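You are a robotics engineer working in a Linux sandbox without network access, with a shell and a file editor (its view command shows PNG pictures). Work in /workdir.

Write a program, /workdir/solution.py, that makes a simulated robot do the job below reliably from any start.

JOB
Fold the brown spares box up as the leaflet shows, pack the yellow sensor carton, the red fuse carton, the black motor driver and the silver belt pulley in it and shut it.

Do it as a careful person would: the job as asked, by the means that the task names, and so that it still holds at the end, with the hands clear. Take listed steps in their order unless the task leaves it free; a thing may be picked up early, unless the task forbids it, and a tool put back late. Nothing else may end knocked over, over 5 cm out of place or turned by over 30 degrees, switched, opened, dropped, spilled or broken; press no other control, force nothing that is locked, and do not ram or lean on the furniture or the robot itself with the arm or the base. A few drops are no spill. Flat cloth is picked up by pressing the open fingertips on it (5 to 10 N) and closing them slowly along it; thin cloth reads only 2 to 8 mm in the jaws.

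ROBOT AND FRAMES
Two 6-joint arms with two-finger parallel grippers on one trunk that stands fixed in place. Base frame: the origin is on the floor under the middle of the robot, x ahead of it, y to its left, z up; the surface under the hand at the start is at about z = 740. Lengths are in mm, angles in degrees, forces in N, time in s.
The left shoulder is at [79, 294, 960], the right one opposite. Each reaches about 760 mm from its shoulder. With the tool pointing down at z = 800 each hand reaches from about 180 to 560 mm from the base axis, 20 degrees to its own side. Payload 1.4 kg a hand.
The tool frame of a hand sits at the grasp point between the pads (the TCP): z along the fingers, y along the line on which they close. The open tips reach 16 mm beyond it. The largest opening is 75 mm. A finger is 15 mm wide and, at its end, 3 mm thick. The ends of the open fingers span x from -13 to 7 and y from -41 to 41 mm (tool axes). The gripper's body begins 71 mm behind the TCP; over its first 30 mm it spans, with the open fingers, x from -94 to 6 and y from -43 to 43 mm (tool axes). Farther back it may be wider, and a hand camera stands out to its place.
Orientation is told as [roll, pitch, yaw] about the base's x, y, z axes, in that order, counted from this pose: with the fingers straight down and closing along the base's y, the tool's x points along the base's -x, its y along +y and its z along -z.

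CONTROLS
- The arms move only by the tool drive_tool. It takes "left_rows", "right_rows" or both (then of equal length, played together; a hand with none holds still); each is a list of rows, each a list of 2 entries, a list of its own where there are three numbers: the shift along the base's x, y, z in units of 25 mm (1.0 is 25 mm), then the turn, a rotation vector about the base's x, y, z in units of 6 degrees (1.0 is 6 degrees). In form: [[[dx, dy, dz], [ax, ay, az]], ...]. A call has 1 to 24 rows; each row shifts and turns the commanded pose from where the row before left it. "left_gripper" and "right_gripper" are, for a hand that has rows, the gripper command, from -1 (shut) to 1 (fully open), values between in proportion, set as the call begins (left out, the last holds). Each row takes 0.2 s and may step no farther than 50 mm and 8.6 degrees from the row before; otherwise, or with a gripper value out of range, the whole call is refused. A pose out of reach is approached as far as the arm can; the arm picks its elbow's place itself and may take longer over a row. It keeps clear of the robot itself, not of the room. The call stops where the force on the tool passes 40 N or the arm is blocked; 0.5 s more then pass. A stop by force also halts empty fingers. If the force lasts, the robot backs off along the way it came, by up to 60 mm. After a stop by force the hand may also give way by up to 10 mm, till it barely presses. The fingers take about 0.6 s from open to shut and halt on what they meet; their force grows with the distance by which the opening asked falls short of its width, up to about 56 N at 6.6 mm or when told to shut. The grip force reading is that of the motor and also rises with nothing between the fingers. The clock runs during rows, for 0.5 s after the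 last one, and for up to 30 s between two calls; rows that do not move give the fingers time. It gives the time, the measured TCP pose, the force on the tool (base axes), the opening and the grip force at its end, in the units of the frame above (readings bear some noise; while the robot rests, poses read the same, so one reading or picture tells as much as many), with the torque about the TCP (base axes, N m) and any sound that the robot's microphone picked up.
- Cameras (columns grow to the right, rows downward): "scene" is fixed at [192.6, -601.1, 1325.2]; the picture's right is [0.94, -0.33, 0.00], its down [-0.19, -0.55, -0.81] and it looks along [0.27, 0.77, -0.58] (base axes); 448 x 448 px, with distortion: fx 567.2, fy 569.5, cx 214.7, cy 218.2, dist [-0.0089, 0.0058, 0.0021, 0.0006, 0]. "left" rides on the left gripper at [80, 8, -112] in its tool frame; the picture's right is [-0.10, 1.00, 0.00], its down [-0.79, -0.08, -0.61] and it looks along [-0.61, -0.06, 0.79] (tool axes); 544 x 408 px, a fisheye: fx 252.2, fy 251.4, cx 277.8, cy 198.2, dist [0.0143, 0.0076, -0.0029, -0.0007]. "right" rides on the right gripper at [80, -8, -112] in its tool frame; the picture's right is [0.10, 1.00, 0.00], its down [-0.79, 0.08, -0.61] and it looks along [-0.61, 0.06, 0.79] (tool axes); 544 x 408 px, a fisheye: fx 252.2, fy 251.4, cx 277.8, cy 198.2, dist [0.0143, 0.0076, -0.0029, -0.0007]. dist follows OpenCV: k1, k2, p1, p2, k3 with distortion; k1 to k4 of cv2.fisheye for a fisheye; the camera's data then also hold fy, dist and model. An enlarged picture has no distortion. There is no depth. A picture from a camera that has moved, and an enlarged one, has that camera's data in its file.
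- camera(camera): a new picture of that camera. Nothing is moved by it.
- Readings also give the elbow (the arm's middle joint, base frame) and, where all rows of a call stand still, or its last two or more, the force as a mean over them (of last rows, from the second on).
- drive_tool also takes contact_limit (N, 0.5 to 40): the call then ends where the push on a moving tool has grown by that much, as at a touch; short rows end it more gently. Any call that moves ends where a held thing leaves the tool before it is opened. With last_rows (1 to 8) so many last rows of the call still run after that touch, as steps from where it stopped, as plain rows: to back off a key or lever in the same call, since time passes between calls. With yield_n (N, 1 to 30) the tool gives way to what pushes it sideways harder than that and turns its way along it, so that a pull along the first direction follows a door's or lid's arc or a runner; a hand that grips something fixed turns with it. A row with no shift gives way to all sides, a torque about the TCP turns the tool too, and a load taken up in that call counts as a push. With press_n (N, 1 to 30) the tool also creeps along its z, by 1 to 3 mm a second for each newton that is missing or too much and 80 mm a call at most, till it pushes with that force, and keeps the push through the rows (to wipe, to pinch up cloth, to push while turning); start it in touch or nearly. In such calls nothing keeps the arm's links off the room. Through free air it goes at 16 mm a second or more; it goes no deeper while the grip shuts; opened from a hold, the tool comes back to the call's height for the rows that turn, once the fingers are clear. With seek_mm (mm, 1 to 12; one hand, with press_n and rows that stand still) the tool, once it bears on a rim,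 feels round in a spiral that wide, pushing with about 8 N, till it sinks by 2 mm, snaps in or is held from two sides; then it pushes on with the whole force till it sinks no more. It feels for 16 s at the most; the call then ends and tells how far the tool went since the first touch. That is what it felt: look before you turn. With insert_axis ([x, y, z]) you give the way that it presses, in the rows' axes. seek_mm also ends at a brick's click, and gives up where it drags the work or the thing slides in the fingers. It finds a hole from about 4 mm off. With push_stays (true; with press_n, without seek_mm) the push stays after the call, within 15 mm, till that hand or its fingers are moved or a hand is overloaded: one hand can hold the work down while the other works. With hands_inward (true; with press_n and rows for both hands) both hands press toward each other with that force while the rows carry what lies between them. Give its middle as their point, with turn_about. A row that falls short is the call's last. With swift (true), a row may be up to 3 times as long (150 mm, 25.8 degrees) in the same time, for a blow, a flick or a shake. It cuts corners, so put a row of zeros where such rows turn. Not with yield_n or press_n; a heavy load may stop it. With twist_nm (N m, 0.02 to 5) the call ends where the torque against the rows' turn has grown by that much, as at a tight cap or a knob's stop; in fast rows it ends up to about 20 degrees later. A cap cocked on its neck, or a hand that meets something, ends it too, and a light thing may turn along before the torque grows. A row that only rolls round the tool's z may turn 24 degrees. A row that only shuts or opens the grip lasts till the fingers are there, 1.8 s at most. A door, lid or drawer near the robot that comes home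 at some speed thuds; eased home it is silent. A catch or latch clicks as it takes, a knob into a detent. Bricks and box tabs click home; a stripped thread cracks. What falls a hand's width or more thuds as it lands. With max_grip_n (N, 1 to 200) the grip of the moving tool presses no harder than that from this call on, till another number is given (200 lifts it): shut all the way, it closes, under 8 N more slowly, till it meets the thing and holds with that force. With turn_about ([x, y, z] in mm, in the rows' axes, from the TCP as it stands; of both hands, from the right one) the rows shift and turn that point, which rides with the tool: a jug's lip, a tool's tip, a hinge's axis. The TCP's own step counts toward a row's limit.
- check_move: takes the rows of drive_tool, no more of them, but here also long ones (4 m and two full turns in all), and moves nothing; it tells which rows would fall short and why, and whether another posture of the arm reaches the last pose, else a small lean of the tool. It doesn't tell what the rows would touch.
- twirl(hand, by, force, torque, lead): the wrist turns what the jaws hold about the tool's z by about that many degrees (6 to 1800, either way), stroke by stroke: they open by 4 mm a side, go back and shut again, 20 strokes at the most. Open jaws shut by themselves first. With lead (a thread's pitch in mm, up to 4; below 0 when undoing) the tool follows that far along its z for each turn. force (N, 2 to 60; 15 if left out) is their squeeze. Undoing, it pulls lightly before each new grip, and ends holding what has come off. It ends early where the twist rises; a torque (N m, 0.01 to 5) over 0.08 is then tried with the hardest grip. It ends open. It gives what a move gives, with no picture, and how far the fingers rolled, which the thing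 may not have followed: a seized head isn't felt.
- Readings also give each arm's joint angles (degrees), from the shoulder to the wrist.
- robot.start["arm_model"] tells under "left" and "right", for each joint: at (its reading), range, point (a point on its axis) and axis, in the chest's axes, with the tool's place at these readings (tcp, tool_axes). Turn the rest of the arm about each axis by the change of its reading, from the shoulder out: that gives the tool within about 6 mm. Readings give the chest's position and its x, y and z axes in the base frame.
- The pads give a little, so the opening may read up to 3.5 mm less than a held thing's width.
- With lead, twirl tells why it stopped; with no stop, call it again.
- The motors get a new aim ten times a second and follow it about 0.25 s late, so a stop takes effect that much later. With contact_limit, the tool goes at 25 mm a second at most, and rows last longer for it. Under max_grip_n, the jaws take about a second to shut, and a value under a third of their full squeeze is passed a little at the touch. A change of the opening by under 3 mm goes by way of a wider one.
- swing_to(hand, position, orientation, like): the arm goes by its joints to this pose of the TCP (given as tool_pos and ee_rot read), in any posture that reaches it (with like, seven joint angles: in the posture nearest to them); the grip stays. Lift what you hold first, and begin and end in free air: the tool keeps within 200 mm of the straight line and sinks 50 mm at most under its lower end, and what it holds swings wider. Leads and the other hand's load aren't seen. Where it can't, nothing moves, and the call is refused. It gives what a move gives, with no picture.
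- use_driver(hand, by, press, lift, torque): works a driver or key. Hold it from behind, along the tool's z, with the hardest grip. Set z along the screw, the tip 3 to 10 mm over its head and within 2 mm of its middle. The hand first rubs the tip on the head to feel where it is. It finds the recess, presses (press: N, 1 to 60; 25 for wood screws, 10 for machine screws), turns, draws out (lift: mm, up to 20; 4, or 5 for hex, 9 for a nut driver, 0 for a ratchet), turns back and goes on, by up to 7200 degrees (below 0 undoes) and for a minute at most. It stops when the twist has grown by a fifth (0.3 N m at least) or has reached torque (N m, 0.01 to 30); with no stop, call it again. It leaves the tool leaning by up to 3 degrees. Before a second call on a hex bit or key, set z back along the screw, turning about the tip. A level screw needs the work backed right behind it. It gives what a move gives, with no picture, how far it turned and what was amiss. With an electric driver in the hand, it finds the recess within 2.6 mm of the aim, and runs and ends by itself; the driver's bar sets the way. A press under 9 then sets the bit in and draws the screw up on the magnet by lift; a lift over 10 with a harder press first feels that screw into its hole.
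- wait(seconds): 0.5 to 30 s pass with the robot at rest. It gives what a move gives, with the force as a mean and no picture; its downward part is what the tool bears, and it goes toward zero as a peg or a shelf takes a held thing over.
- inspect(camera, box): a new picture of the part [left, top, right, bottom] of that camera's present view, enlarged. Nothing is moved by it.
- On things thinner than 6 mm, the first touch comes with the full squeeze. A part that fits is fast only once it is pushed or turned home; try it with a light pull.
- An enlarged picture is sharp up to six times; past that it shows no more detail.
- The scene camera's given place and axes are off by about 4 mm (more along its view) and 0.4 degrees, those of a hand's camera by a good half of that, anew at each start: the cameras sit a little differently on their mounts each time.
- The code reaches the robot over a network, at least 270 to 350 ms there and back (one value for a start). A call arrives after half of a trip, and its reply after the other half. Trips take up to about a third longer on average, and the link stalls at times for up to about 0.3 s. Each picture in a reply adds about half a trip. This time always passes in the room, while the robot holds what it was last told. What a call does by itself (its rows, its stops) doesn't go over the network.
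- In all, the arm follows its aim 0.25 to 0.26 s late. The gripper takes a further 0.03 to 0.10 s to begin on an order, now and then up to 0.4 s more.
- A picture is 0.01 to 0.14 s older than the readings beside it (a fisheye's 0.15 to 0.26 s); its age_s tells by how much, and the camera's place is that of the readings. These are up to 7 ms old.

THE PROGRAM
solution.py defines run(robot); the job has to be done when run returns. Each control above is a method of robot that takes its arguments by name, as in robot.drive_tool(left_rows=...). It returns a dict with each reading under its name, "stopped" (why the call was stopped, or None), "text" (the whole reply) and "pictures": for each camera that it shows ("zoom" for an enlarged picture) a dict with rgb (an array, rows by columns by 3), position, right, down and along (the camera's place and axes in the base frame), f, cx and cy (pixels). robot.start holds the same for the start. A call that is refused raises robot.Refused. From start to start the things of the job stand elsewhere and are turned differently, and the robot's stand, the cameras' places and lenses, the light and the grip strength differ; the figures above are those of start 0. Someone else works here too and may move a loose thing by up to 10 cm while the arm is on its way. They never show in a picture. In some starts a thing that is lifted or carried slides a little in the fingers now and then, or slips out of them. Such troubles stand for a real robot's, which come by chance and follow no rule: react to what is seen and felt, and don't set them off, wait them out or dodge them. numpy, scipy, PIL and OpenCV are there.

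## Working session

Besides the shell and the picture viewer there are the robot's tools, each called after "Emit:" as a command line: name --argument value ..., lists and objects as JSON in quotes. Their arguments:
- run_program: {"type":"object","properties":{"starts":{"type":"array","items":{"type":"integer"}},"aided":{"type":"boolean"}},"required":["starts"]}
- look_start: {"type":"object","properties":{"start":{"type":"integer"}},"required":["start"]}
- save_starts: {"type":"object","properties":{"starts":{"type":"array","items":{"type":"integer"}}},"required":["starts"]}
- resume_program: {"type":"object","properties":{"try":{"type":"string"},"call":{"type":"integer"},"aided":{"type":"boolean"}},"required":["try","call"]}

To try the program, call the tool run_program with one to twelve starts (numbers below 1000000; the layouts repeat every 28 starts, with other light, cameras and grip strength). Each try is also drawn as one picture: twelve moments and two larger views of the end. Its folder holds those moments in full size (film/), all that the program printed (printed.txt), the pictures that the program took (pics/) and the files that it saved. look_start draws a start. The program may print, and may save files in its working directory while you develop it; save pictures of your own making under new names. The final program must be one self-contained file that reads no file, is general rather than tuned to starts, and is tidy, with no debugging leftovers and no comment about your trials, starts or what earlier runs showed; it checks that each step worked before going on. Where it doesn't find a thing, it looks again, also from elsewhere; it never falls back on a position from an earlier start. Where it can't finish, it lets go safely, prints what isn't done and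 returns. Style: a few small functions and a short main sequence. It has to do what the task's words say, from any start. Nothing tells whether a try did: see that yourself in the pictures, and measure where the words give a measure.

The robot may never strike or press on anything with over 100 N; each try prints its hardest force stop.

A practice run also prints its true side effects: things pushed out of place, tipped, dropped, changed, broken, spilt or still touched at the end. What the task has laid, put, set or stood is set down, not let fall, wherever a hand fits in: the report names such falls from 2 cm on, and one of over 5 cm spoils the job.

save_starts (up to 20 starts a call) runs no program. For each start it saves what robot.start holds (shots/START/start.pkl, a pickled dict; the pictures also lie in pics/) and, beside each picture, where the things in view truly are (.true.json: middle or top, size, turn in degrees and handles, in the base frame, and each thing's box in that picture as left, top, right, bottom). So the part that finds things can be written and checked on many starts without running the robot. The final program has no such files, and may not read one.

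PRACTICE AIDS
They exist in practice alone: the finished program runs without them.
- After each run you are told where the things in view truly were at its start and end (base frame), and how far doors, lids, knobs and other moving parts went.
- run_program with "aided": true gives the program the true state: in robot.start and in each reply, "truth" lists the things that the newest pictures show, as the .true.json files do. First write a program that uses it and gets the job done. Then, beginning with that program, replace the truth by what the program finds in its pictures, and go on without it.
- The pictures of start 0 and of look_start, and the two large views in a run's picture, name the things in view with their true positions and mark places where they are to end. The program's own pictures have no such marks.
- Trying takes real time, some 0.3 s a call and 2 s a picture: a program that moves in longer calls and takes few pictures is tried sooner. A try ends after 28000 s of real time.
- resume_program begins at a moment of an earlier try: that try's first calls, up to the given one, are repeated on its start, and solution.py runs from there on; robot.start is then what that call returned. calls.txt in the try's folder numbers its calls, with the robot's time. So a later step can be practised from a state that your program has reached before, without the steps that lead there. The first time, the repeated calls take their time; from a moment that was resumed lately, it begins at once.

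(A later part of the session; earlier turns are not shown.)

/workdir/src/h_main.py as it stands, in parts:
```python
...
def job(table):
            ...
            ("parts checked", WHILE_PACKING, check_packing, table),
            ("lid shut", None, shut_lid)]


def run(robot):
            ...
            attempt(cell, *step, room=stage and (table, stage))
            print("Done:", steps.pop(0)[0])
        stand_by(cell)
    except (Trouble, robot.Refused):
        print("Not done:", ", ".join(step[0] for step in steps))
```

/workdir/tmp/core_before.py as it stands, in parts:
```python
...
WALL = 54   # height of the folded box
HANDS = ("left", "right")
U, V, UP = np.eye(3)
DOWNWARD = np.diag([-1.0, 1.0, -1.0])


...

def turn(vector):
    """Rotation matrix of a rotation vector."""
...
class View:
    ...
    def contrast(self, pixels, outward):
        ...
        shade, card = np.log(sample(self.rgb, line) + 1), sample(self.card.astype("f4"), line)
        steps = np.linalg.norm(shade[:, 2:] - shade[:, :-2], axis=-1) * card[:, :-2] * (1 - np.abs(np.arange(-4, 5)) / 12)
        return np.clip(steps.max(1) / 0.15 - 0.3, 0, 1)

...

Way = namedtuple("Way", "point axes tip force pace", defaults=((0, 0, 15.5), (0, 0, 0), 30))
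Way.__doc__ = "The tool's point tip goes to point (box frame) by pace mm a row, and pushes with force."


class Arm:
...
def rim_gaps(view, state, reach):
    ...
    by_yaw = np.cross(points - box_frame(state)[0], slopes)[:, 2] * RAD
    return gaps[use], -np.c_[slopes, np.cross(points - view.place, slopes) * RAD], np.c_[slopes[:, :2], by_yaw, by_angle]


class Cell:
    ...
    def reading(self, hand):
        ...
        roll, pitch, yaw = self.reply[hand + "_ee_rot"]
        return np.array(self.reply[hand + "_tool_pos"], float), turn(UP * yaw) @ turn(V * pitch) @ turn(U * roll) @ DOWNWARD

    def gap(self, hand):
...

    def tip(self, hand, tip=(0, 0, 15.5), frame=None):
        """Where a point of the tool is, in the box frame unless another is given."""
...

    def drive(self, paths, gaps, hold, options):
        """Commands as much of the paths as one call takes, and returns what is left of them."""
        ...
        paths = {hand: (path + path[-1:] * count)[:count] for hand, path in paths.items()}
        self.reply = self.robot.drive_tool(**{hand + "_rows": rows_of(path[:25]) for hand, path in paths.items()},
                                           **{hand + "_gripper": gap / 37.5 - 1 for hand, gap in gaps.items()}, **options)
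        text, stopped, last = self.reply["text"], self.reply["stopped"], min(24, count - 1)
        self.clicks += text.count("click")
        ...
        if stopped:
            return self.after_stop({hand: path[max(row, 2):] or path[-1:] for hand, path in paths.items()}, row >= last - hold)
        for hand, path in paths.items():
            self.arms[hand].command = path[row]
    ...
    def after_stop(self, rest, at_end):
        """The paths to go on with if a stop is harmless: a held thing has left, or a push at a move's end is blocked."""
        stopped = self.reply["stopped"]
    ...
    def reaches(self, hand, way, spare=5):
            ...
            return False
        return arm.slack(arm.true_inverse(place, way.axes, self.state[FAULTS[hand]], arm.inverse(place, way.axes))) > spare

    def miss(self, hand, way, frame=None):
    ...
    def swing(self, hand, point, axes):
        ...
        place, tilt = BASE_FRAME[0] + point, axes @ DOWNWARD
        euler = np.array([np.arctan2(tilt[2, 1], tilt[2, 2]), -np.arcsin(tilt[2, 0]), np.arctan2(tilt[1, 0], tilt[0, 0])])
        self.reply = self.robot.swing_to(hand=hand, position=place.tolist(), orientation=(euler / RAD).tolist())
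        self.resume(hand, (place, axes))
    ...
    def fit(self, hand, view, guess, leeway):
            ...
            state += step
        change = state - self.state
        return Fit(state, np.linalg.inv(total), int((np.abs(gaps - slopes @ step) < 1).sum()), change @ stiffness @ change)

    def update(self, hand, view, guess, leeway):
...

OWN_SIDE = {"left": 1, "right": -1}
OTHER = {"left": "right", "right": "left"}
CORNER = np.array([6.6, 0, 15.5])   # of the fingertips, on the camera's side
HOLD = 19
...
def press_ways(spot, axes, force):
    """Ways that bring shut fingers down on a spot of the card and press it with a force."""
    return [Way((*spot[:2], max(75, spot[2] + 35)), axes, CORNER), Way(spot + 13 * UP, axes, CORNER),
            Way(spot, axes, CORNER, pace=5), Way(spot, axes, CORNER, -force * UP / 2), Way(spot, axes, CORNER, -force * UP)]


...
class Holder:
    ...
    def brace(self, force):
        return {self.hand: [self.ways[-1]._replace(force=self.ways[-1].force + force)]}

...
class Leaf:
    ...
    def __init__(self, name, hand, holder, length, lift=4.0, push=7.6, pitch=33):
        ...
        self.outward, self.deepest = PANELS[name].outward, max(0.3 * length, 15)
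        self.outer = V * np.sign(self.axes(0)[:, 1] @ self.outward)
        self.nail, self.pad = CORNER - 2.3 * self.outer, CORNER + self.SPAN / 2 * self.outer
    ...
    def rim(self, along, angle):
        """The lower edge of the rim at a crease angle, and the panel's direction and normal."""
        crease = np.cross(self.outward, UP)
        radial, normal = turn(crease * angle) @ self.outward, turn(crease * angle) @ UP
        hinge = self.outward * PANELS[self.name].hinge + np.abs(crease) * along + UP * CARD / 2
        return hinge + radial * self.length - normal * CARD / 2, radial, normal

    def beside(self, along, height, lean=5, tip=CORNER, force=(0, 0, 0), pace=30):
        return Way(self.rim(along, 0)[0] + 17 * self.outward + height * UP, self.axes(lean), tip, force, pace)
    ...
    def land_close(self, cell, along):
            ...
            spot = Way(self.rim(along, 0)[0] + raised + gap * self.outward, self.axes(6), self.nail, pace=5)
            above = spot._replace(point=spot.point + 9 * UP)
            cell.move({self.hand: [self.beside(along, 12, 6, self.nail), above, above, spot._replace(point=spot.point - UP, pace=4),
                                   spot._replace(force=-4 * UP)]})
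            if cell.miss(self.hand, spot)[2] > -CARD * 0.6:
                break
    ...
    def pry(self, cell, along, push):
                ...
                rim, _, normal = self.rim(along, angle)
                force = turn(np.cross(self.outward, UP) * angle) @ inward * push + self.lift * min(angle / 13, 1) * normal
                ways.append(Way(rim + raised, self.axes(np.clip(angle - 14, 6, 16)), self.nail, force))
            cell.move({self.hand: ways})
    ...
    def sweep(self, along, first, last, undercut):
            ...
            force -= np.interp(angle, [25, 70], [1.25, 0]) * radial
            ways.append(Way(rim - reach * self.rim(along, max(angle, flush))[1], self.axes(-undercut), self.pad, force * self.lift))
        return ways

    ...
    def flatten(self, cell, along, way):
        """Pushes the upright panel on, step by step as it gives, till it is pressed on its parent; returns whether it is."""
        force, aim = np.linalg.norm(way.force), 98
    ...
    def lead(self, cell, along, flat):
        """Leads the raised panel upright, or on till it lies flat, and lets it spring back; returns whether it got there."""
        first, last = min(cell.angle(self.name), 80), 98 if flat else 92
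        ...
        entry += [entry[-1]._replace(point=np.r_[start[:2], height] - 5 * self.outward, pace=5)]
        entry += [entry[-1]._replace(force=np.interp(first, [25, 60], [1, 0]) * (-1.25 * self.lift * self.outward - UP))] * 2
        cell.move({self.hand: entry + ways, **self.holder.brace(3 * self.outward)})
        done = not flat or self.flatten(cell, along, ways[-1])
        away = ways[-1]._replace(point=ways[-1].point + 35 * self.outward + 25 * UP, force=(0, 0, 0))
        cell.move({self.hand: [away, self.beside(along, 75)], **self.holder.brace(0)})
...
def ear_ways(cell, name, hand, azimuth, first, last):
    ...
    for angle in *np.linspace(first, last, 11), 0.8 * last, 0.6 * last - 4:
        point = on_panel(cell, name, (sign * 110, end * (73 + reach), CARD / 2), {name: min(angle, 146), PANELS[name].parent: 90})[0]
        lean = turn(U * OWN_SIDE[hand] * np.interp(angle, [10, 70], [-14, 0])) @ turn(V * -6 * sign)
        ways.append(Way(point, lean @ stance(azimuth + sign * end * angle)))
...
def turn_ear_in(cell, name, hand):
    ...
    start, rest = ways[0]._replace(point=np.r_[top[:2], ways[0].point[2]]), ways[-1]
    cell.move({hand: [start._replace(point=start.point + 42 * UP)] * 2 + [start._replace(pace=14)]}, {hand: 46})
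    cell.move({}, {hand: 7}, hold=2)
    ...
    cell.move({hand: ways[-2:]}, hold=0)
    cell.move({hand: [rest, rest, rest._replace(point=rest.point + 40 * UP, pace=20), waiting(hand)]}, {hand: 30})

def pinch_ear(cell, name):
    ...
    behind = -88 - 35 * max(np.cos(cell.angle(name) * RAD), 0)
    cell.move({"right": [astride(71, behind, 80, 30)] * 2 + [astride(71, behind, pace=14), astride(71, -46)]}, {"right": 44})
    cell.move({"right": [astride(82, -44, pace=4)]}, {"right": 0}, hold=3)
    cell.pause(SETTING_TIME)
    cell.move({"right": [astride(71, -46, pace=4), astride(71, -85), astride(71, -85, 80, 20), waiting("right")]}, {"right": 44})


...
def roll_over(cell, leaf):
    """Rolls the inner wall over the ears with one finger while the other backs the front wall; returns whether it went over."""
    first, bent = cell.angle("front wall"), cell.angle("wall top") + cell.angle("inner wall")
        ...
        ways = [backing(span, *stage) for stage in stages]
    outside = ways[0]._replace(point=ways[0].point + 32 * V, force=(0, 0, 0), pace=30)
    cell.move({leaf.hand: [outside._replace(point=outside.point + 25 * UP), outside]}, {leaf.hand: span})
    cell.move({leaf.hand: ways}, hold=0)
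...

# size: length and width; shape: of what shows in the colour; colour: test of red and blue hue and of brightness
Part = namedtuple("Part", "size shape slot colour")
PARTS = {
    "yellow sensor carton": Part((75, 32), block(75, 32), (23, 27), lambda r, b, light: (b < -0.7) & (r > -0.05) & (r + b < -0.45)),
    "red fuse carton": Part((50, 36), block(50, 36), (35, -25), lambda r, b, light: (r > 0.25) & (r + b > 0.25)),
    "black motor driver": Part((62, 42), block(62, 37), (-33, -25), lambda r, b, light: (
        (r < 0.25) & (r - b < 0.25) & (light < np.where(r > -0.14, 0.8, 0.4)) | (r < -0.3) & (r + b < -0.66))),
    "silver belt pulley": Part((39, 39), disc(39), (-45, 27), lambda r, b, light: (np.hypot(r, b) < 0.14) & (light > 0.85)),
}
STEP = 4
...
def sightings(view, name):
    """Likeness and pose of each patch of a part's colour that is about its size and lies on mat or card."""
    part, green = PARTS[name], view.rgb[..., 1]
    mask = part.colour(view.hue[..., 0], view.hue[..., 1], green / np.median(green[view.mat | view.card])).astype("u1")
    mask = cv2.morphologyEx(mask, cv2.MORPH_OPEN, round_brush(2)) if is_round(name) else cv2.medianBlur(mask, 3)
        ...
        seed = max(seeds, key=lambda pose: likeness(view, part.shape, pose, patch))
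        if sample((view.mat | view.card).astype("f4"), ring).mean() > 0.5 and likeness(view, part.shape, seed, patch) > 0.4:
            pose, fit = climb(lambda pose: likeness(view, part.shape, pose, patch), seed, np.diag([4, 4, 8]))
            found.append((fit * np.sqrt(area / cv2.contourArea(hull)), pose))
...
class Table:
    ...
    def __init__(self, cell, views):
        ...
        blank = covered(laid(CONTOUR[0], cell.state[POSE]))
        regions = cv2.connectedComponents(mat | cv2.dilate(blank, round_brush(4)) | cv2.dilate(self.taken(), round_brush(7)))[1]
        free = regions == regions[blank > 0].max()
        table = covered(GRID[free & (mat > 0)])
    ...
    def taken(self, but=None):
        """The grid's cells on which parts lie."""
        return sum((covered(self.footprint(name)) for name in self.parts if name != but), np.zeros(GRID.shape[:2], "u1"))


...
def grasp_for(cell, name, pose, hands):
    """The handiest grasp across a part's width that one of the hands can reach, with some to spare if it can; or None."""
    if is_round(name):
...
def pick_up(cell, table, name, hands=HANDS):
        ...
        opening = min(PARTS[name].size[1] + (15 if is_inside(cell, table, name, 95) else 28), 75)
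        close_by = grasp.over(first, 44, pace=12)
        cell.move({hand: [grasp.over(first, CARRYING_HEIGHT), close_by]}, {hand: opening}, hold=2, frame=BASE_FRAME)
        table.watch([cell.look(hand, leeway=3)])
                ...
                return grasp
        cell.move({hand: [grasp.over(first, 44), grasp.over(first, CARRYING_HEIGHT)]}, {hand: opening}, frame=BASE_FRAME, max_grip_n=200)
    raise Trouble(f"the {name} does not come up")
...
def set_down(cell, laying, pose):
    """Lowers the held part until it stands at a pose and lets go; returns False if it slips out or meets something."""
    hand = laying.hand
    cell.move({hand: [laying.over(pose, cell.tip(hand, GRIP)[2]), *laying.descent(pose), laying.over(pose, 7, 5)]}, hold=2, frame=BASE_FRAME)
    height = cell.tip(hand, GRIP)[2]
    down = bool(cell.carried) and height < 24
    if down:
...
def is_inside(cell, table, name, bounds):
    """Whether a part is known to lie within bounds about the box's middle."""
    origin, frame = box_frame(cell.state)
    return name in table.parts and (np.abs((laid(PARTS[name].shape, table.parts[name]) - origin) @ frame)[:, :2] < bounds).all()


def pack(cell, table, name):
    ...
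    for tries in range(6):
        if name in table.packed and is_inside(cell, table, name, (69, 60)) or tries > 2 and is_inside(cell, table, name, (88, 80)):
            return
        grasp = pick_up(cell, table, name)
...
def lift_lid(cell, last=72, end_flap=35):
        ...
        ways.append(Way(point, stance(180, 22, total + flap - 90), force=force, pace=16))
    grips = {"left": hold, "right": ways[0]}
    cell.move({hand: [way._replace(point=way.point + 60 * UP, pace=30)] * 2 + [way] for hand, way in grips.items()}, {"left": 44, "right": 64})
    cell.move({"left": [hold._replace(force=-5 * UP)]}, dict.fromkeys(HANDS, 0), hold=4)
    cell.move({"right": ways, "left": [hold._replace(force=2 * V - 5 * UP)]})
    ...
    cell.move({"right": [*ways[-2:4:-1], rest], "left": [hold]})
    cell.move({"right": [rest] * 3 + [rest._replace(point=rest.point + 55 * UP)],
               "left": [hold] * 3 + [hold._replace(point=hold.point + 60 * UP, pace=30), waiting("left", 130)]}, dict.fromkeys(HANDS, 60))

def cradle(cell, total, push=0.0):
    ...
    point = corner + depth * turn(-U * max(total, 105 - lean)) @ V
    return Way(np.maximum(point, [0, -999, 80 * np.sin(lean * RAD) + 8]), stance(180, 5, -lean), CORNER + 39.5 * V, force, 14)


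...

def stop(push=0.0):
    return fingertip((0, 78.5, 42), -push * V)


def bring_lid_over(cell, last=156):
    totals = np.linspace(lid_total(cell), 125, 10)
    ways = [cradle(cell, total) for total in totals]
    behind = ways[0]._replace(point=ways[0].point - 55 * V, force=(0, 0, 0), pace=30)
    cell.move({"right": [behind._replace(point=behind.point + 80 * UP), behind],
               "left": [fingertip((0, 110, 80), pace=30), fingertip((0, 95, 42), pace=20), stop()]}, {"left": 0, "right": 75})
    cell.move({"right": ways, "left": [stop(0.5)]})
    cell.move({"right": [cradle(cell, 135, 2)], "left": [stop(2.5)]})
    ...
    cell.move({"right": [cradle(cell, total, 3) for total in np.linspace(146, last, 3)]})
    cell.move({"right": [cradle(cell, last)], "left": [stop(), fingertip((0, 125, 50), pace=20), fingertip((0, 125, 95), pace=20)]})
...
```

```bash
cd /workdir && cat > tmp/tidy1.py <<'E'
import re
F={k:f'src/{n}.py' for k,n in dict(a='a_geometry',b='b_camera',c='c_arm',d='d_cell',e='e_fold',f='f_parts',g='g_lid',h='h_main').items()}
S={k:open(p).read() for k,p in F.items()}
def R(k,a,b,n=1):
    assert S[k].count(a)>=1,(k,a)
    assert n==0 or S[k].count(a)==n,(k,a,S[k].count(a))
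    S[k]=S[k].replace(a,b)
# ---- a
R('a','''HANDS = ("left", "right")
''','''HANDS = ("left", "right")
OTHER = {"left": "right", "right": "left"}
OWN_SIDE = {"left": 1, "right": -1}
''')
R('a','''def turn(vector):''','''def both(value):
    return dict.fromkeys(HANDS, value)


def turn(vector):''')
R('e','''OWN_SIDE = {"left": 1, "right": -1}
OTHER = {"left": "right", "right": "left"}
''','')
# ---- b
R('b','''        steps = np.linalg.norm(shade[:, 2:] - shade[:, :-2], axis=-1) * card[:, :-2] * (1 - np.abs(np.arange(-4, 5)) / 12)
''','''        nearness = 1 - np.abs(np.arange(-4, 5)) / 12
        steps = np.linalg.norm(shade[:, 2:] - shade[:, :-2], axis=-1) * card[:, :-2] * nearness
''')
# ---- c
R('c','''
Way = namedtuple("Way", "point axes tip force pace", defaults=((0, 0, 15.5), (0, 0, 0), 30))
Way.__doc__ = "The tool's point tip goes to point (box frame) by pace mm a row, and pushes with force."
''','''
FINGER_END = np.array([0, 0, 15.5])
NO_FORCE = np.zeros(3)


class Way(namedtuple("Way", "point axes tip force pace", defaults=(FINGER_END, NO_FORCE, 30))):
    """The tool's point tip goes to point (box frame) by pace mm a row, and pushes with force."""

    def but(self, **changes):
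        return self._replace(**changes)

    def shifted(self, shift, **changes):
        return self._replace(point=self.point + shift, **changes)
''')
# ---- d
R('d','''    return gaps[use], -np.c_[slopes, np.cross(points - view.place, slopes) * RAD], np.c_[slopes[:, :2], by_yaw, by_angle]
''','''    by_camera = -np.c_[slopes, np.cross(points - view.place, slopes) * RAD]
    return gaps[use], by_camera, np.c_[slopes[:, :2], by_yaw, by_angle]
''')
R('d','''        return np.array(self.reply[hand + "_tool_pos"], float), turn(UP * yaw) @ turn(V * pitch) @ turn(U * roll) @ DOWNWARD
''','''        axes = turn(UP * yaw) @ turn(V * pitch) @ turn(U * roll) @ DOWNWARD
        return np.array(self.reply[hand + "_tool_pos"], float), axes
''')
R('d','tip=(0, 0, 15.5), frame=None','tip=FINGER_END, frame=None')
R('d','''        self.reply = self.robot.drive_tool(**{hand + "_rows": rows_of(path[:25]) for hand, path in paths.items()},
                                           **{hand + "_gripper": gap / 37.5 - 1 for hand, gap in gaps.items()}, **options)
''','''        rows = {hand + "_rows": rows_of(path[:25]) for hand, path in paths.items()}
        grips = {hand + "_gripper": gap / 37.5 - 1 for hand, gap in gaps.items()}
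        self.reply = self.robot.drive_tool(**rows, **grips, **options)
''')
R('d','''            return self.after_stop({hand: path[max(row, 2):] or path[-1:] for hand, path in paths.items()}, row >= last - hold)
''','''            rest = {hand: path[max(row, 2):] or path[-1:] for hand, path in paths.items()}
            return self.after_stop(rest, at_end=row >= last - hold)
''')
R('d','"""The paths to go on with if a stop is harmless: a held thing has left, or a push at a move\'s end is blocked."""','"""The paths to go on with after a harmless stop: a held thing has left, or a move\'s last push is blocked."""')
R('d','''        return arm.slack(arm.true_inverse(place, way.axes, self.state[FAULTS[hand]], arm.inverse(place, way.axes))) > spare
''','''        joints = arm.true_inverse(place, way.axes, self.state[FAULTS[hand]], arm.inverse(place, way.axes))
        return arm.slack(joints) > spare
''')
R('d','''        euler = np.array([np.arctan2(tilt[2, 1], tilt[2, 2]), -np.arcsin(tilt[2, 0]), np.arctan2(tilt[1, 0], tilt[0, 0])])
''','''        euler = np.r_[np.arctan2(tilt[2, 1], tilt[2, 2]), -np.arcsin(tilt[2, 0]), np.arctan2(tilt[1, 0], tilt[0, 0])]
''')
R('d','''        change = state - self.state
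        return Fit(state, np.linalg.inv(total), int((np.abs(gaps - slopes @ step) < 1).sum()), change @ stiffness @ change)
''','''        change, agreeing = state - self.state, int((np.abs(gaps - slopes @ step) < 1).sum())
        return Fit(state, np.linalg.inv(total), agreeing, change @ stiffness @ change)
''')
R('d','''    def drive(self, paths''','''    def travel(self, ways, gaps=None, **options):
        """A move whose ways are given over the table, not in the box frame."""
        self.move(ways, gaps, frame=BASE_FRAME, **options)

    def drive(self, paths''')
# ---- e
R('e','''    return [Way((*spot[:2], max(75, spot[2] + 35)), axes, CORNER), Way(spot + 13 * UP, axes, CORNER),
            Way(spot, axes, CORNER, pace=5), Way(spot, axes, CORNER, -force * UP / 2), Way(spot, axes, CORNER, -force * UP)]
''','''    touch = Way(spot, axes, CORNER)
    return [touch.shifted(max(75 - spot[2], 35) * UP), touch.shifted(13 * UP), touch.but(pace=5),
            touch.but(force=-force * UP / 2), touch.but(force=-force * UP)]
''')
R('e','''            above = spot._replace(point=spot.point + 9 * UP)
            cell.move({self.hand: [self.beside(along, 12, 6, self.nail), above, above, spot._replace(point=spot.point - UP, pace=4),
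                                   spot._replace(force=-4 * UP)]})
''','''            above = [self.beside(along, 12, 6, self.nail)] + [spot.shifted(9 * UP)] * 2
            cell.move({self.hand: [*above, spot.shifted(-UP, pace=4), spot.but(force=-4 * UP)]})
''')
R('e','''                force = turn(np.cross(self.outward, UP) * angle) @ inward * push + self.lift * min(angle / 13, 1) * normal
''','''                force = turn(self.crease * angle) @ inward * push + self.lift * min(angle / 13, 1) * normal
''')
R('e','''        crease = np.cross(self.outward, UP)
        radial, normal = turn(crease * angle) @ self.outward, turn(crease * angle) @ UP
        hinge = self.outward * PANELS[self.name].hinge + np.abs(crease) * along + UP * CARD / 2
''','''        radial, normal = turn(self.crease * angle) @ self.outward, turn(self.crease * angle) @ UP
        hinge = self.outward * PANELS[self.name].hinge + np.abs(self.crease) * along + UP * CARD / 2
''')
R('e','''        self.outer = V * np.sign(''','''        self.crease = np.cross(self.outward, UP)
        self.outer = V * np.sign(''')
R('e','''            ways.append(Way(rim - reach * self.rim(along, max(angle, flush))[1], self.axes(-undercut), self.pad, force * self.lift))
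''','''            point = rim - reach * self.rim(along, max(angle, flush))[1]
            ways.append(Way(point, self.axes(-undercut), self.pad, force * self.lift))
''')
R('e','"""Pushes the upright panel on, step by step as it gives, till it is pressed on its parent; returns whether it is."""','"""Pushes the upright panel on, step by step as it gives; returns whether it got pressed on its parent."""')
R('e','"""Leads the raised panel upright, or on till it lies flat, and lets it spring back; returns whether it got there."""','"""Leads the raised panel upright, or on till flat, and lets it spring back; returns whether it got there."""')
R('e','''        entry += [entry[-1]._replace(force=np.interp(first, [25, 60], [1, 0]) * (-1.25 * self.lift * self.outward - UP))] * 2
''','''        wedging = np.interp(first, [25, 60], [1, 0]) * (-1.25 * self.lift * self.outward - UP)
        entry += [entry[-1].but(force=wedging)] * 2
''')
R('e','''        away = ways[-1]._replace(point=ways[-1].point + 35 * self.outward + 25 * UP, force=(0, 0, 0))''','''        away = ways[-1].shifted(35 * self.outward + 25 * UP, force=NO_FORCE)''')
R('e','''        point = on_panel(cell, name, (sign * 110, end * (73 + reach), CARD / 2), {name: min(angle, 146), PANELS[name].parent: 90})[0]
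''','''        angles = {name: min(angle, 146), PANELS[name].parent: 90}
        point = on_panel(cell, name, (sign * 110, end * (73 + reach), CARD / 2), angles)[0]
''')
R('e','''[start._replace(point=start.point + 42 * UP)]''','[start.shifted(42 * UP)]')
R('e','''rest._replace(point=rest.point + 40 * UP, pace=20)''','rest.shifted(40 * UP, pace=20)')
R('e','''    cell.move({"right": [astride(71, behind, 80, 30)] * 2 + [astride(71, behind, pace=14), astride(71, -46)]}, {"right": 44})
''','''    way_in = [astride(71, behind, 80, 30)] * 2 + [astride(71, behind, pace=14), astride(71, -46)]
    way_out = [astride(71, -46, pace=4), astride(71, -85), astride(71, -85, 80, 20), waiting("right")]
    cell.move({"right": way_in}, {"right": 44})
''')
R('e','''    cell.move({"right": [astride(71, -46, pace=4), astride(71, -85), astride(71, -85, 80, 20), waiting("right")]}, {"right": 44})
''','''    cell.move({"right": way_out}, {"right": 44})
''')
R('e','"""Rolls the inner wall over the ears with one finger while the other backs the front wall; returns whether it went over."""','"""Rolls the inner wall over the ears with one finger, the other backing the front wall; returns whether it went."""')
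R('e','''    outside = ways[0]._replace(point=ways[0].point + 32 * V, force=(0, 0, 0), pace=30)
    cell.move({leaf.hand: [outside._replace(point=outside.point + 25 * UP), outside]}''','''    outside = ways[0].shifted(32 * V, force=NO_FORCE, pace=30)
    cell.move({leaf.hand: [outside.shifted(25 * UP), outside]}''')
# ---- f
R('f','''    "yellow sensor carton": Part((75, 32), block(75, 32), (23, 27), lambda r, b, light: (b < -0.7) & (r > -0.05) & (r + b < -0.45)),
    "red fuse carton": Part((50, 36), block(50, 36), (35, -25), lambda r, b, light: (r > 0.25) & (r + b > 0.25)),
''','''    "yellow sensor carton": Part((75, 32), block(75, 32), (23, 27), lambda r, b, light: (
        (b < -0.7) & (r > -0.05) & (r + b < -0.45))),
    "red fuse carton": Part((50, 36), block(50, 36), (35, -25), lambda r, b, light: (
        (r > 0.25) & (r + b > 0.25))),
''')
R('f','''(-45, 27), lambda r, b, light: (np.hypot(r, b) < 0.14) & (light > 0.85)),''','''(-45, 27), lambda r, b, light: (
        (np.hypot(r, b) < 0.14) & (light > 0.85))),''')
R('f','''# size: length and width; shape: of what shows in the colour; colour: test of red and blue hue and of brightness
''','''# size: length and width; shape: of what shows in the colour; slot: its place in the box;
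# colour: a test of red and blue hue and of brightness
''')
R('f','''        if sample((view.mat | view.card).astype("f4"), ring).mean() > 0.5 and likeness(view, part.shape, seed, patch) > 0.4:
''','''        if sample(ground.astype("f4"), ring).mean() > 0.5 and likeness(view, part.shape, seed, patch) > 0.4:
''')
R('f','''    part, green = PARTS[name], view.rgb[..., 1]
''','''    part, green, ground = PARTS[name], view.rgb[..., 1], view.mat | view.card
''')
R('f','green[view.mat | view.card]','green[ground]')
R('f','''        regions = cv2.connectedComponents(mat | cv2.dilate(blank, round_brush(4)) | cv2.dilate(self.taken(), round_brush(7)))[1]
''','''        things = cv2.dilate(blank, round_brush(4)) | cv2.dilate(self.taken(), round_brush(7))
        regions = cv2.connectedComponents(mat | things)[1]
''')
R('f','''        return sum((covered(self.footprint(name)) for name in self.parts if name != but), np.zeros(GRID.shape[:2], "u1"))
''','''        masks = [covered(self.footprint(name)) for name in self.parts if name != but]
        return sum(masks, np.zeros(GRID.shape[:2], "u1"))
''')
R('f','"""The handiest grasp across a part\'s width that one of the hands can reach, with some to spare if it can; or None."""','"""The handiest grasp across a part\'s width that one of the hands can reach, best with some to spare; or None."""')
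R('f','''        cell.move({hand: [grasp.over(first, 44), grasp.over(first, CARRYING_HEIGHT)]}, {hand: opening}, frame=BASE_FRAME, max_grip_n=200)''','''        cell.travel({hand: [grasp.over(first, 44), above]}, {hand: opening}, max_grip_n=200)''')
R('f','''        close_by = grasp.over(first, 44, pace=12)
        cell.move({hand: [grasp.over(first, CARRYING_HEIGHT), close_by]}''','''        above, close_by = grasp.over(first, CARRYING_HEIGHT), grasp.over(first, 44, pace=12)
        cell.move({hand: [above, close_by]}''')
R('f','''    hand = laying.hand
    cell.move({hand: [laying.over(pose, cell.tip(hand, GRIP)[2]), *laying.descent(pose), laying.over(pose, 7, 5)]}, hold=2, frame=BASE_FRAME)
''','''    hand = laying.hand
    above = laying.over(pose, cell.tip(hand, GRIP)[2])
    cell.travel({hand: [above, *laying.descent(pose), laying.over(pose, 7, 5)]}, hold=2)
''')
R('f','''    return name in table.parts and (np.abs((laid(PARTS[name].shape, table.parts[name]) - origin) @ frame)[:, :2] < bounds).all()
''','''    if name not in table.parts:
        return False
    corners = (laid(PARTS[name].shape, table.parts[name]) - origin) @ frame
    return (np.abs(corners[:, :2]) < bounds).all()
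''')
R('f','''    origin, frame = box_frame(cell.state)
    if name not in table.parts:
        return False
''','''    if name not in table.parts:
        return False
    origin, frame = box_frame(cell.state)
''')
R('f','''        if name in table.packed and is_inside(cell, table, name, (69, 60)) or tries > 2 and is_inside(cell, table, name, (88, 80)):
''','''        well_laid = name in table.packed and is_inside(cell, table, name, (69, 60))
        if well_laid or tries > 2 and is_inside(cell, table, name, (88, 80)):
''')
# ---- g
R('g','''    grips = {"left": hold, "right": ways[0]}
    cell.move({hand: [way._replace(point=way.point + 60 * UP, pace=30)] * 2 + [way] for hand, way in grips.items()}, {"left": 44, "right": 64})
''','''    grips = {hand: [way.shifted(60 * UP, pace=30)] * 2 + [way] for hand, way in zip(HANDS, (hold, ways[0]))}
    cell.move(grips, {"left": 44, "right": 64})
''')
R('g','''[rest._replace(point=rest.point + 55 * UP)]''','[rest.shifted(55 * UP)]')
R('g','''hold._replace(point=hold.point + 60 * UP, pace=30)''','hold.shifted(60 * UP, pace=30)')
R('g','''    return Way(np.maximum(point, [0, -999, 80 * np.sin(lean * RAD) + 8]), stance(180, 5, -lean), CORNER + 39.5 * V, force, 14)
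''','''    lowest = 80 * np.sin(lean * RAD) + 8
    return Way(np.maximum(point, [0, -np.inf, lowest]), stance(180, 5, -lean), CORNER + 39.5 * V, force, 14)
''')
R('g','''    behind = ways[0]._replace(point=ways[0].point - 55 * V, force=(0, 0, 0), pace=30)
    cell.move({"right": [behind._replace(point=behind.point + 80 * UP), behind],
               "left": [fingertip((0, 110, 80), pace=30), fingertip((0, 95, 42), pace=20), stop()]}, {"left": 0, "right": 75})
''','''    behind = ways[0].shifted(-55 * V, force=NO_FORCE, pace=30)
    to_stop = [fingertip((0, 110, 80), pace=30), fingertip((0, 95, 42), pace=20), stop()]
    from_stop = [stop(), fingertip((0, 125, 50), pace=20), fingertip((0, 125, 95), pace=20)]
    cell.move({"right": [behind.shifted(80 * UP), behind], "left": to_stop}, {"left": 0, "right": 75})
''')
R('g','''"left": [stop(), fingertip((0, 125, 50), pace=20), fingertip((0, 125, 95), pace=20)]})''','"left": from_stop})')
R('g','''def bring_lid_over(cell, last=156):
''','''def bring_lid_over(cell, last=156):
    """Turns the lid over the box, while the left hand keeps the box from sliding away."""
''')
R('g','''def stop(push=0.0):
''','''def stop(push=0.0):
    """The left hand's way against the front wall."""
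''')
R('g','''def tuck(cell, total, flap, push):
''','''def tuck(cell, total, flap, push):
    """The left hand's way on the outside of the flap."""
''')
R('g','''def press_lid(cell):
''','''def press_lid(cell):
    """Presses the lid home and takes the hands off it."""
''')
R('g','''landing[0]._replace(point=landing[0].point + 30 * V, pace=20)''','landing[0].shifted(30 * V, pace=20)')
R('g','''    cell.move({"left": [tuck(cell, 156, flap, push * part) for flap, part in zip(np.linspace(first + 20, 114, 4), (0.3, 0.55, 0.8, 1))],
               "right": [cradle(cell, 156, part * push) for part in (0.3, 0.55, 0.8, 1)]})
    cell.move({"left": [tuck(cell, 164, 114, push), tuck(cell, 172, 110, push)], "right": [cradle(cell, 164, push), cradle(cell, 174, push)]})
''','''    flaps, pushes = np.linspace(first + 20, 114, 4), push * np.array([0.3, 0.55, 0.8, 1])
    cell.move({"left": [tuck(cell, 156, *stage) for stage in zip(flaps, pushes)],
               "right": [cradle(cell, 156, force) for force in pushes]})
    cell.move({"left": [tuck(cell, 164, 114, push), tuck(cell, 172, 110, push)],
               "right": [cradle(cell, 164, push), cradle(cell, 174, push)]})
''')
R('g','''    cell.move({"left": [ways[0]._replace(point=(0, 90, 105)), ways[0]._replace(point=(0, 48, 105)), ways[1]._replace(pace=6), *ways[2:]],
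               "right": [cradle(cell, 176, 1)]})
''','''    above = [ways[0].but(point=(0, v, 105)) for v in (90, 48)]
    cell.move({"left": [*above, ways[1].but(pace=6), *ways[2:]], "right": [cradle(cell, 176, 1)]})
''')
R('g','''    away = cradle(cell, 172)
    cell.move({"right": [away._replace(point=away.point + 50 * UP - 30 * V, force=(0, 0, 0)), waiting("right", 155)]})
''','''    cell.move({"right": [cradle(cell, 172).shifted(50 * UP - 30 * V, force=NO_FORCE), waiting("right", 155)]})
''')
# ---- h
R('h','''        cramped = np.r_[16 - read(table.room, laid(stage.landings, pose)), 16 - read(table.to_fixtures, laid(outline, pose)).min()]
        return np.square(np.r_[(pose - stage.ideal) / stage.leeway, np.maximum(cramped, 0) / 4]).sum()

    poses = [stage.ideal + np.array([x, y, 0]) * stage.leeway for x in np.arange(-2, 2.1, 0.5) for y in np.arange(-2, 2.1, 0.2)]
''','''        room = np.r_[read(table.room, laid(stage.landings, pose)), read(table.to_fixtures, laid(outline, pose)).min()]
        return np.square(np.r_[(pose - stage.ideal) / stage.leeway, np.maximum(16 - room, 0) / 4]).sum()

    shifts = product(np.arange(-2, 2.1, 0.5), np.arange(-2, 2.1, 0.2), [0])
    poses = [stage.ideal + np.array(shift) * stage.leeway for shift in shifts]
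''')
R('h','"""The path of the handiest spot that lies flat, as the box goes through some poses, and a stance that can follow it."""','"""The path of the handiest spot that lies flat, as the box goes through some poses, and a stance to follow it."""')
R('h','''        along[hand] = [press._replace(point=b, force=press.force + 3.6 * (b - a) / (np.linalg.norm(b - a) + 0.5), pace=20)
                       for a, b in zip(path[[0, *range(6)]], path)]
        up[hand] = [press._replace(point=path[-1]), Way(path[-1], press.axes, CORNER), Way(path[-1] + 75 * UP, press.axes, CORNER)]
''','''        along[hand] = [press.but(point=b, force=press.force + 3.6 * (b - a) / (np.linalg.norm(b - a) + 0.5), pace=20)
                       for a, b in zip(path[[0, *range(6)]], path)]
        end = press.but(point=path[-1])
        up[hand] = [end, end.but(force=NO_FORCE), end.shifted(75 * UP, force=NO_FORCE)]
''')
R('h','''    cell.move({hand: [Way((440, 40 + 180 * OWN_SIDE[hand], 140), stance(180, 25))] for hand in HANDS}, hold=2, frame=BASE_FRAME)''','''    cell.travel({hand: [Way((440, 40 + 180 * OWN_SIDE[hand], 140), stance(180, 25))] for hand in HANDS}, hold=2)''')
R('h','''            return cell.move({hand: [Way(place - BASE_FRAME[0] + shift, axes, (0, 0, 0), -force * UP, 10)]}, hold=2, frame=BASE_FRAME)''','''            return cell.travel({hand: [Way(place - BASE_FRAME[0] + shift, axes, (0, 0, 0), -force * UP, 10)]}, hold=2)''')
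for k in 'efgh':
    S[k]=S[k].replace('._replace(','.but(').replace('force=(0, 0, 0)','force=NO_FORCE')
    S[k]=re.sub(r'dict\.fromkeys\(HANDS, (\d+)\)',r'both(\1)',S[k])
    S[k]=re.sub(r'cell\.move\((.*), frame=BASE_FRAME(.*)\)$',r'cell.travel(\1\2)',S[k],flags=re.M)
S['h']=S['h'].replace('FOR_LID.but(','FOR_LID._replace(')
for k,p in F.items(): open(p,'w').write(S[k])
E
python tmp/tidy1.py && ./build.sh && python tmp/reg.py; for f in src/*.py; do awk -v f=$f 'length>120{print substr(f,5,1)":"NR":"$0}' $f; done; grep -n "BASE_FRAME" src/[e-h]*.py | cut -c1-170
```

```text
441 441
same
src/f_parts.py:224:        pose = table.parts[name] + cell.miss(hand, close_by, BASE_FRAME) * [0.75, 0.75, 0]
src/h_main.py:66:        path = paths[hand] - (cell.miss(hand, press, BASE_FRAME)[2] + 1) * UP
src/h_main.py:125:            return cell.travel({hand: [Way(place - BASE_FRAME[0] + shift, axes, (0, 0, 0), -force * UP, 10)]}, hold=2)
```

```bash
cd /workdir && python - <<'E'
p='src/h_main.py'; s=open(p).read()
s=s.replace('''            ("lid shut", None, shut_lid)]
''','''            ("lid shut", None, shut_lid),
            ("hands clear", None, stand_by)]
''').replace('''            print("Done:", steps.pop(0)[0])
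        stand_by(cell)
''','''            print("Done:", steps.pop(0)[0])
''')
open(p,'w').write(s)
E
./build.sh; cp dev/full_solution.py solution.py
```

```text
(no output)
```

Emit:
run_program --starts '[95,89]' --aided true

```text
start 95: the program ran to its end; ended at 1948 s after 967 calls; force stops 0; side effects: none; picture: runs/098_start95/film.png
truly, at the start (base frame, mm): brown spares box middle [253.0, 208.0, 741.0], turned -127.0 degrees; yellow sensor carton middle [332.0, 390.0, 750.0], turned -52.0 degrees; brown spares box inside top [254.0, 207.0, 743.0], turned -127.0 degrees; red fuse carton middle [440.0, 315.0, 750.0], turned -149.0 degrees; black motor driver middle [533.0, 214.0, 749.0], turned 132.0 degrees; silver belt pulley middle [583.0, 93.0, 750.0], turned -177.0 degrees; brown spares box right back ear middle [267.0, 60.0, 741.0], turned to 0.0 degrees (shut 90.0, open 0.0); brown spares box right lid wing middle [353.0, 7.0, 741.0], turned to 0.0 degrees (shut 90.0, open 0.0); brown spares box left front ear middle [238.0, 358.0, 741.0], turned to -0.0 degrees (shut 90.0, open 0.0); brown spares box right side middle [186.0, 121.0, 741.0], turned to -0.0 degrees (shut 90.0, open 0.0); brown spares box left side middle [320.0, 295.0, 741.0], turned to -0.0 degrees (shut 90.0, open 0.0); brown spares box back wall middle [334.0, 146.0, 741.0], turned to -0.0 degrees (shut 90.0, open 0.0); brown spares box lid middle [411.0, 87.0, 741.0], turned to 0.0 degrees (shut 90.0, open 0.0); brown spares box front wall middle [172.0, 271.0, 741.0], turned to -0.0 degrees (shut 90.0, open 0.0); brown spares box wall top middle [149.0, 288.0, 741.0], turned to -0.0 degrees (shut 90.0, open 0.0); brown spares box inner wall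 middle [126.0, 305.0, 741.0], turned to -0.0 degrees (shut 90.0, open 0.0)
truly, at the end (base frame, mm): brown spares box middle [389.0, 57.0, 741.0], turned 180.0 degrees; yellow sensor carton middle [415.0, 84.0, 753.0], turned 0.0 degrees; brown spares box inside top [389.0, 55.0, 743.0], turned 180.0 degrees; red fuse carton middle [427.0, 33.0, 753.0], turned -180.0 degrees; black motor driver middle [343.0, 501.0, 749.0], turned 177.0 degrees; silver belt pulley middle [583.0, 93.0, 750.0], turned -177.0 degrees; brown spares box wall top middle [390.0, 130.0, 793.0], turned to 81.6 degrees (shut 90.0, open 0.0); brown spares box right lid wing middle [314.0, -145.0, 761.0], turned to 102.4 degrees (shut 90.0, open 0.0); brown spares box front wall middle [390.0, 134.0, 767.0], turned to 89.5 degrees (shut 90.0, open 0.0); brown spares box inner wall middle [390.0, 127.0, 768.0], turned to 97.5 degrees (shut 90.0, open 0.0); brown spares box right back ear middle [334.0, -11.0, 767.0], turned to 100.2 degrees (shut 90.0, open 0.0); brown spares box lid middle [389.0, -142.0, 742.0], turned to -0.0 degrees (shut 90.0, open 0.0); brown spares box lid flap middle [389.0, -209.0, 762.0], turned to 102.3 degrees (shut 90.0, open 0.0); brown spares box right side middle [305.0, 57.0, 767.0], turned to 89.9 degrees (shut 90.0, open 0.0); brown spares box back wall middle [389.0, -45.0, 742.0], turned to 0.0 degrees (shut 90.0, open 0.0); brown spares box left front ear middle [445.0, 130.0, 768.0], turned to 89.6 degrees (shut 90.0, open 0.0)
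truly, parts that move: brown spares box right back ear turns from 90 (shut) to 0 (open) degrees: 0 at the start, -72.5 to 172 on the way, 100.2 at the end; brown spares box right lid wing turns from 90 (shut) to 0 (open) degrees: 0 at the start, 0 to 172 on the way, 102.4 at the end; brown spares box left front ear turns from 90 (shut) to 0 (open) degrees: -0 at the start, -13.7 to 148.3 on the way, 89.6 at the end; brown spares box right side turns from 90 (shut) to 0 (open) degrees: -0 at the start, -0 to 159.2 on the way, 89.9 at the end; brown spares box left side turns from 90 (shut) to 0 (open) degrees: -0 at the start, -0.1 to 141.6 on the way, 88.8 at the end; brown spares box back wall turns from 90 (shut) to 0 (open) degrees: -0 at the start, -0.8 to 1.5 on the way, 0 at the end; brown spares box lid turns from 90 (shut) to 0 (open) degrees: 0 at the start, -0.2 to 0.3 on the way, -0 at the end; brown spares box front wall turns from 90 (shut) to 0 (open) degrees: -0 at the start, -2.9 to 90.5 on the way, 89.5 at the end

start 89: the program ran to its end; ended at 967 s after 428 calls; force stops 0; side effects: none; picture: runs/098_start89/film.png
truly, at the start (base frame, mm): brown spares box middle [415.0, 0.0, 741.0], turned 169.0 degrees; yellow sensor carton middle [631.0, -34.0, 750.0], turned 14.0 degrees; brown spares box inside top [414.0, -2.0, 743.0], turned 169.0 degrees; red fuse carton middle [623.0, 75.0, 750.0], turned 43.0 degrees; black motor driver middle [603.0, -148.0, 749.0], turned -166.0 degrees; silver belt pulley middle [553.0, -315.0, 750.0], turned -90.0 degrees; yellow plug middle [303.0, -481.0, 746.0], turned -90.0 degrees; yellow plug middle [303.0, -521.0, 746.0], turned -90.0 degrees; yellow plug middle [303.0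, -441.0, 746.0], turned -90.0 degrees; yellow plug middle [303.0, -561.0, 746.0], turned -90.0 degrees; brown spares box right front ear middle [327.0, 122.0, 741.0], turned to -0.0 degrees (shut 90.0, open 0.0); brown spares box right side middle [307.0, 21.0, 741.0], turned to -0.0 degrees (shut 90.0, open 0.0); brown spares box right back ear middle [288.0, -79.0, 741.0], turned to 0.0 degrees (shut 90.0, open 0.0); brown spares box front wall middle [434.0, 100.0, 741.0], turned to -0.0 degrees (shut 90.0, open 0.0); brown spares box wall top middle [440.0, 129.0, 741.0], turned to -0.0 degrees (shut 90.0, open 0.0); yellow lead middle [460.0, -482.0, 743.0]
truly, at the end (base frame, mm): brown spares box middle [405.0, 46.0, 741.0], turned 180.0 degrees; brown spares box wall top middle [405.0, 120.0, 793.0], turned to 80.7 degrees (shut 90.0, open 0.0); brown spares box front wall middle [405.0, 123.0, 767.0], turned to 89.5 degrees (shut 90.0, open 0.0); brown spares box lid flap middle [405.0, 112.0, 776.0], turned to 89.3 degrees (shut 90.0, open 0.0); brown spares box inner wall middle [405.0, 116.0, 768.0], turned to 98.4 degrees (shut 90.0, open 0.0); brown spares box back wall middle [404.0, -31.0, 767.0], turned to 87.9 degrees (shut 90.0, open 0.0); brown spares box right back ear middle [349.0, -24.0, 767.0], turned to 94.7 degrees (shut 90.0, open 0.0); brown spares box lid middle [405.0, 39.0, 795.0], turned to 90.2 degrees (shut 90.0, open 0.0); brown spares box right lid wing middle [330.0, 44.0, 776.0], turned to 102.3 degrees (shut 90.0, open 0.0); brown spares box right side middle [321.0, 47.0, 767.0], turned to 90.1 degrees (shut 90.0, open 0.0); brown spares box left side middle [489.0, 45.0, 767.0], turned to 89.9 degrees (shut 90.0, open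 0.0); yellow lead middle [460.0, -442.0, 743.0]; yellow plug middle [303.0, -441.0, 746.0], turned -90.0 degrees; yellow lead middle [460.0, -482.0, 743.0]; yellow plug middle [303.0, -481.0, 746.0], turned -90.0 degrees; leaflet middle [806.0, -40.0, 873.0], turned -95.0 degrees
truly, parts that move: brown spares box right front ear turns from 90 (shut) to 0 (open) degrees: -0 at the start, -74.6 to 145.1 on the way, 89.6 at the end; brown spares box right side turns from 90 (shut) to 0 (open) degrees: -0 at the start, -0 to 159.8 on the way, 90.1 at the end; brown spares box right back ear turns from 90 (shut) to 0 (open) degrees: 0 at the start, -74.5 to 172 on the way, 94.7 at the end; brown spares box front wall turns from 90 (shut) to 0 (open) degrees: -0 at the start, -1.7 to 90.6 on the way, 89.5 at the end; brown spares box wall top turns from 90 (shut) to 0 (open) degrees: -0 at the start, -0.3 to 98.4 on the way, 80.7 at the end; brown spares box inner wall turns from 90 (shut) to 0 (open) degrees: -0 at the start, -1.3 to 108.1 on the way, 98.4 at the end; brown spares box left front ear turns from 90 (shut) to 0 (open) degrees: -0 at the start, -12.9 to 148.2 on the way, 89.6 at the end; brown spares box right lid wing turns from 90 (shut) to 0 (open) degrees: 0 at the start, 0 to 172 on the way, 102.3 at the end
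```

```bash
cd /workdir; grep -n "STEP\|PRINT\|GAVE" runs/098_start95/log.txt | cut -c1-150; echo; grep -n "PRINT\|GAVE" runs/098_start89/log.txt | cut -c1-150; cat lg lq lf
```

```text
8:STEP 0 far side wall up
89:STEP 1 near side wall up
175:STEP 2 front ears in
204:STEP 3 back ears in
239:STEP 4 front wall rolled over
276:STEP 5 near wing up
327:STEP 6 far wing up
359:STEP 7 flap up
397:STEP 8 yellow sensor carton packed
430:PRINT Trouble: the yellow sensor carton does not go into the box
492:STEP 9 red fuse carton packed
517:STEP 10 black motor driver packed
669:PRINT Trouble: the black motor driver is not found under the hand
852:PRINT Trouble: the black motor driver is not found under the hand
1035:PRINT Trouble: the black motor driver is not found under the hand
1218:PRINT Trouble: the black motor driver is not found under the hand
1227:GAVE UP the black motor driver is not found under the hand

#!/bin/bash
# lg [run dir pattern] [first step] [last step]: log of a run
d=$(ls -d /workdir/runs/*${1}* | tail -1); echo $d
awk -v a=${2:--1} -v b=${3:-99} 'BEGIN{k=-1} /^STEP/{k=$2+0} k>=a&&k<=b' $d/log.txt | sed 's/  */ /g; s/ *$//' | tr '\n' '|'; echo
#!/bin/bash
/workdir/lg "$@" | sed -E 's/t[0-9]+\|/|/g; s/ b0\.[89]//g; s/t[0-9]+ //g; s/e\(-?[0-5],-?[0-5],-?[0-5]\)//g'
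#!/bin/bash
# only the true crease angles of a run's steps, move by move
/workdir/lg "$@" | tr '|' '\n' | awk '/^STEP/{printf "\n%s: ",$0;next} /^ L/{if($0~/=/){printf "L["; for(i=1;i<=NF;i++) if($i~/^(FS|NS|NG|FG|FLAP|FW|L|BW)=/) printf "%s",$i; printf "] "};next} /blocked/{printf "B "} /TROUBLE/{printf "%s ",$0} {s=""; for(i=1;i<=NF;i++) if($i~/^(FS|NS|NG|FG|FLAP|FW|L|BW)=/) s=s $i; if(s!="") printf "%s ",s; if ($0~/[lr]\(-?1[235][0-9],-?[0-9]*,[0-9]*\)e\(-?[2-9][0-9]/) printf "slip "}'; echo
```

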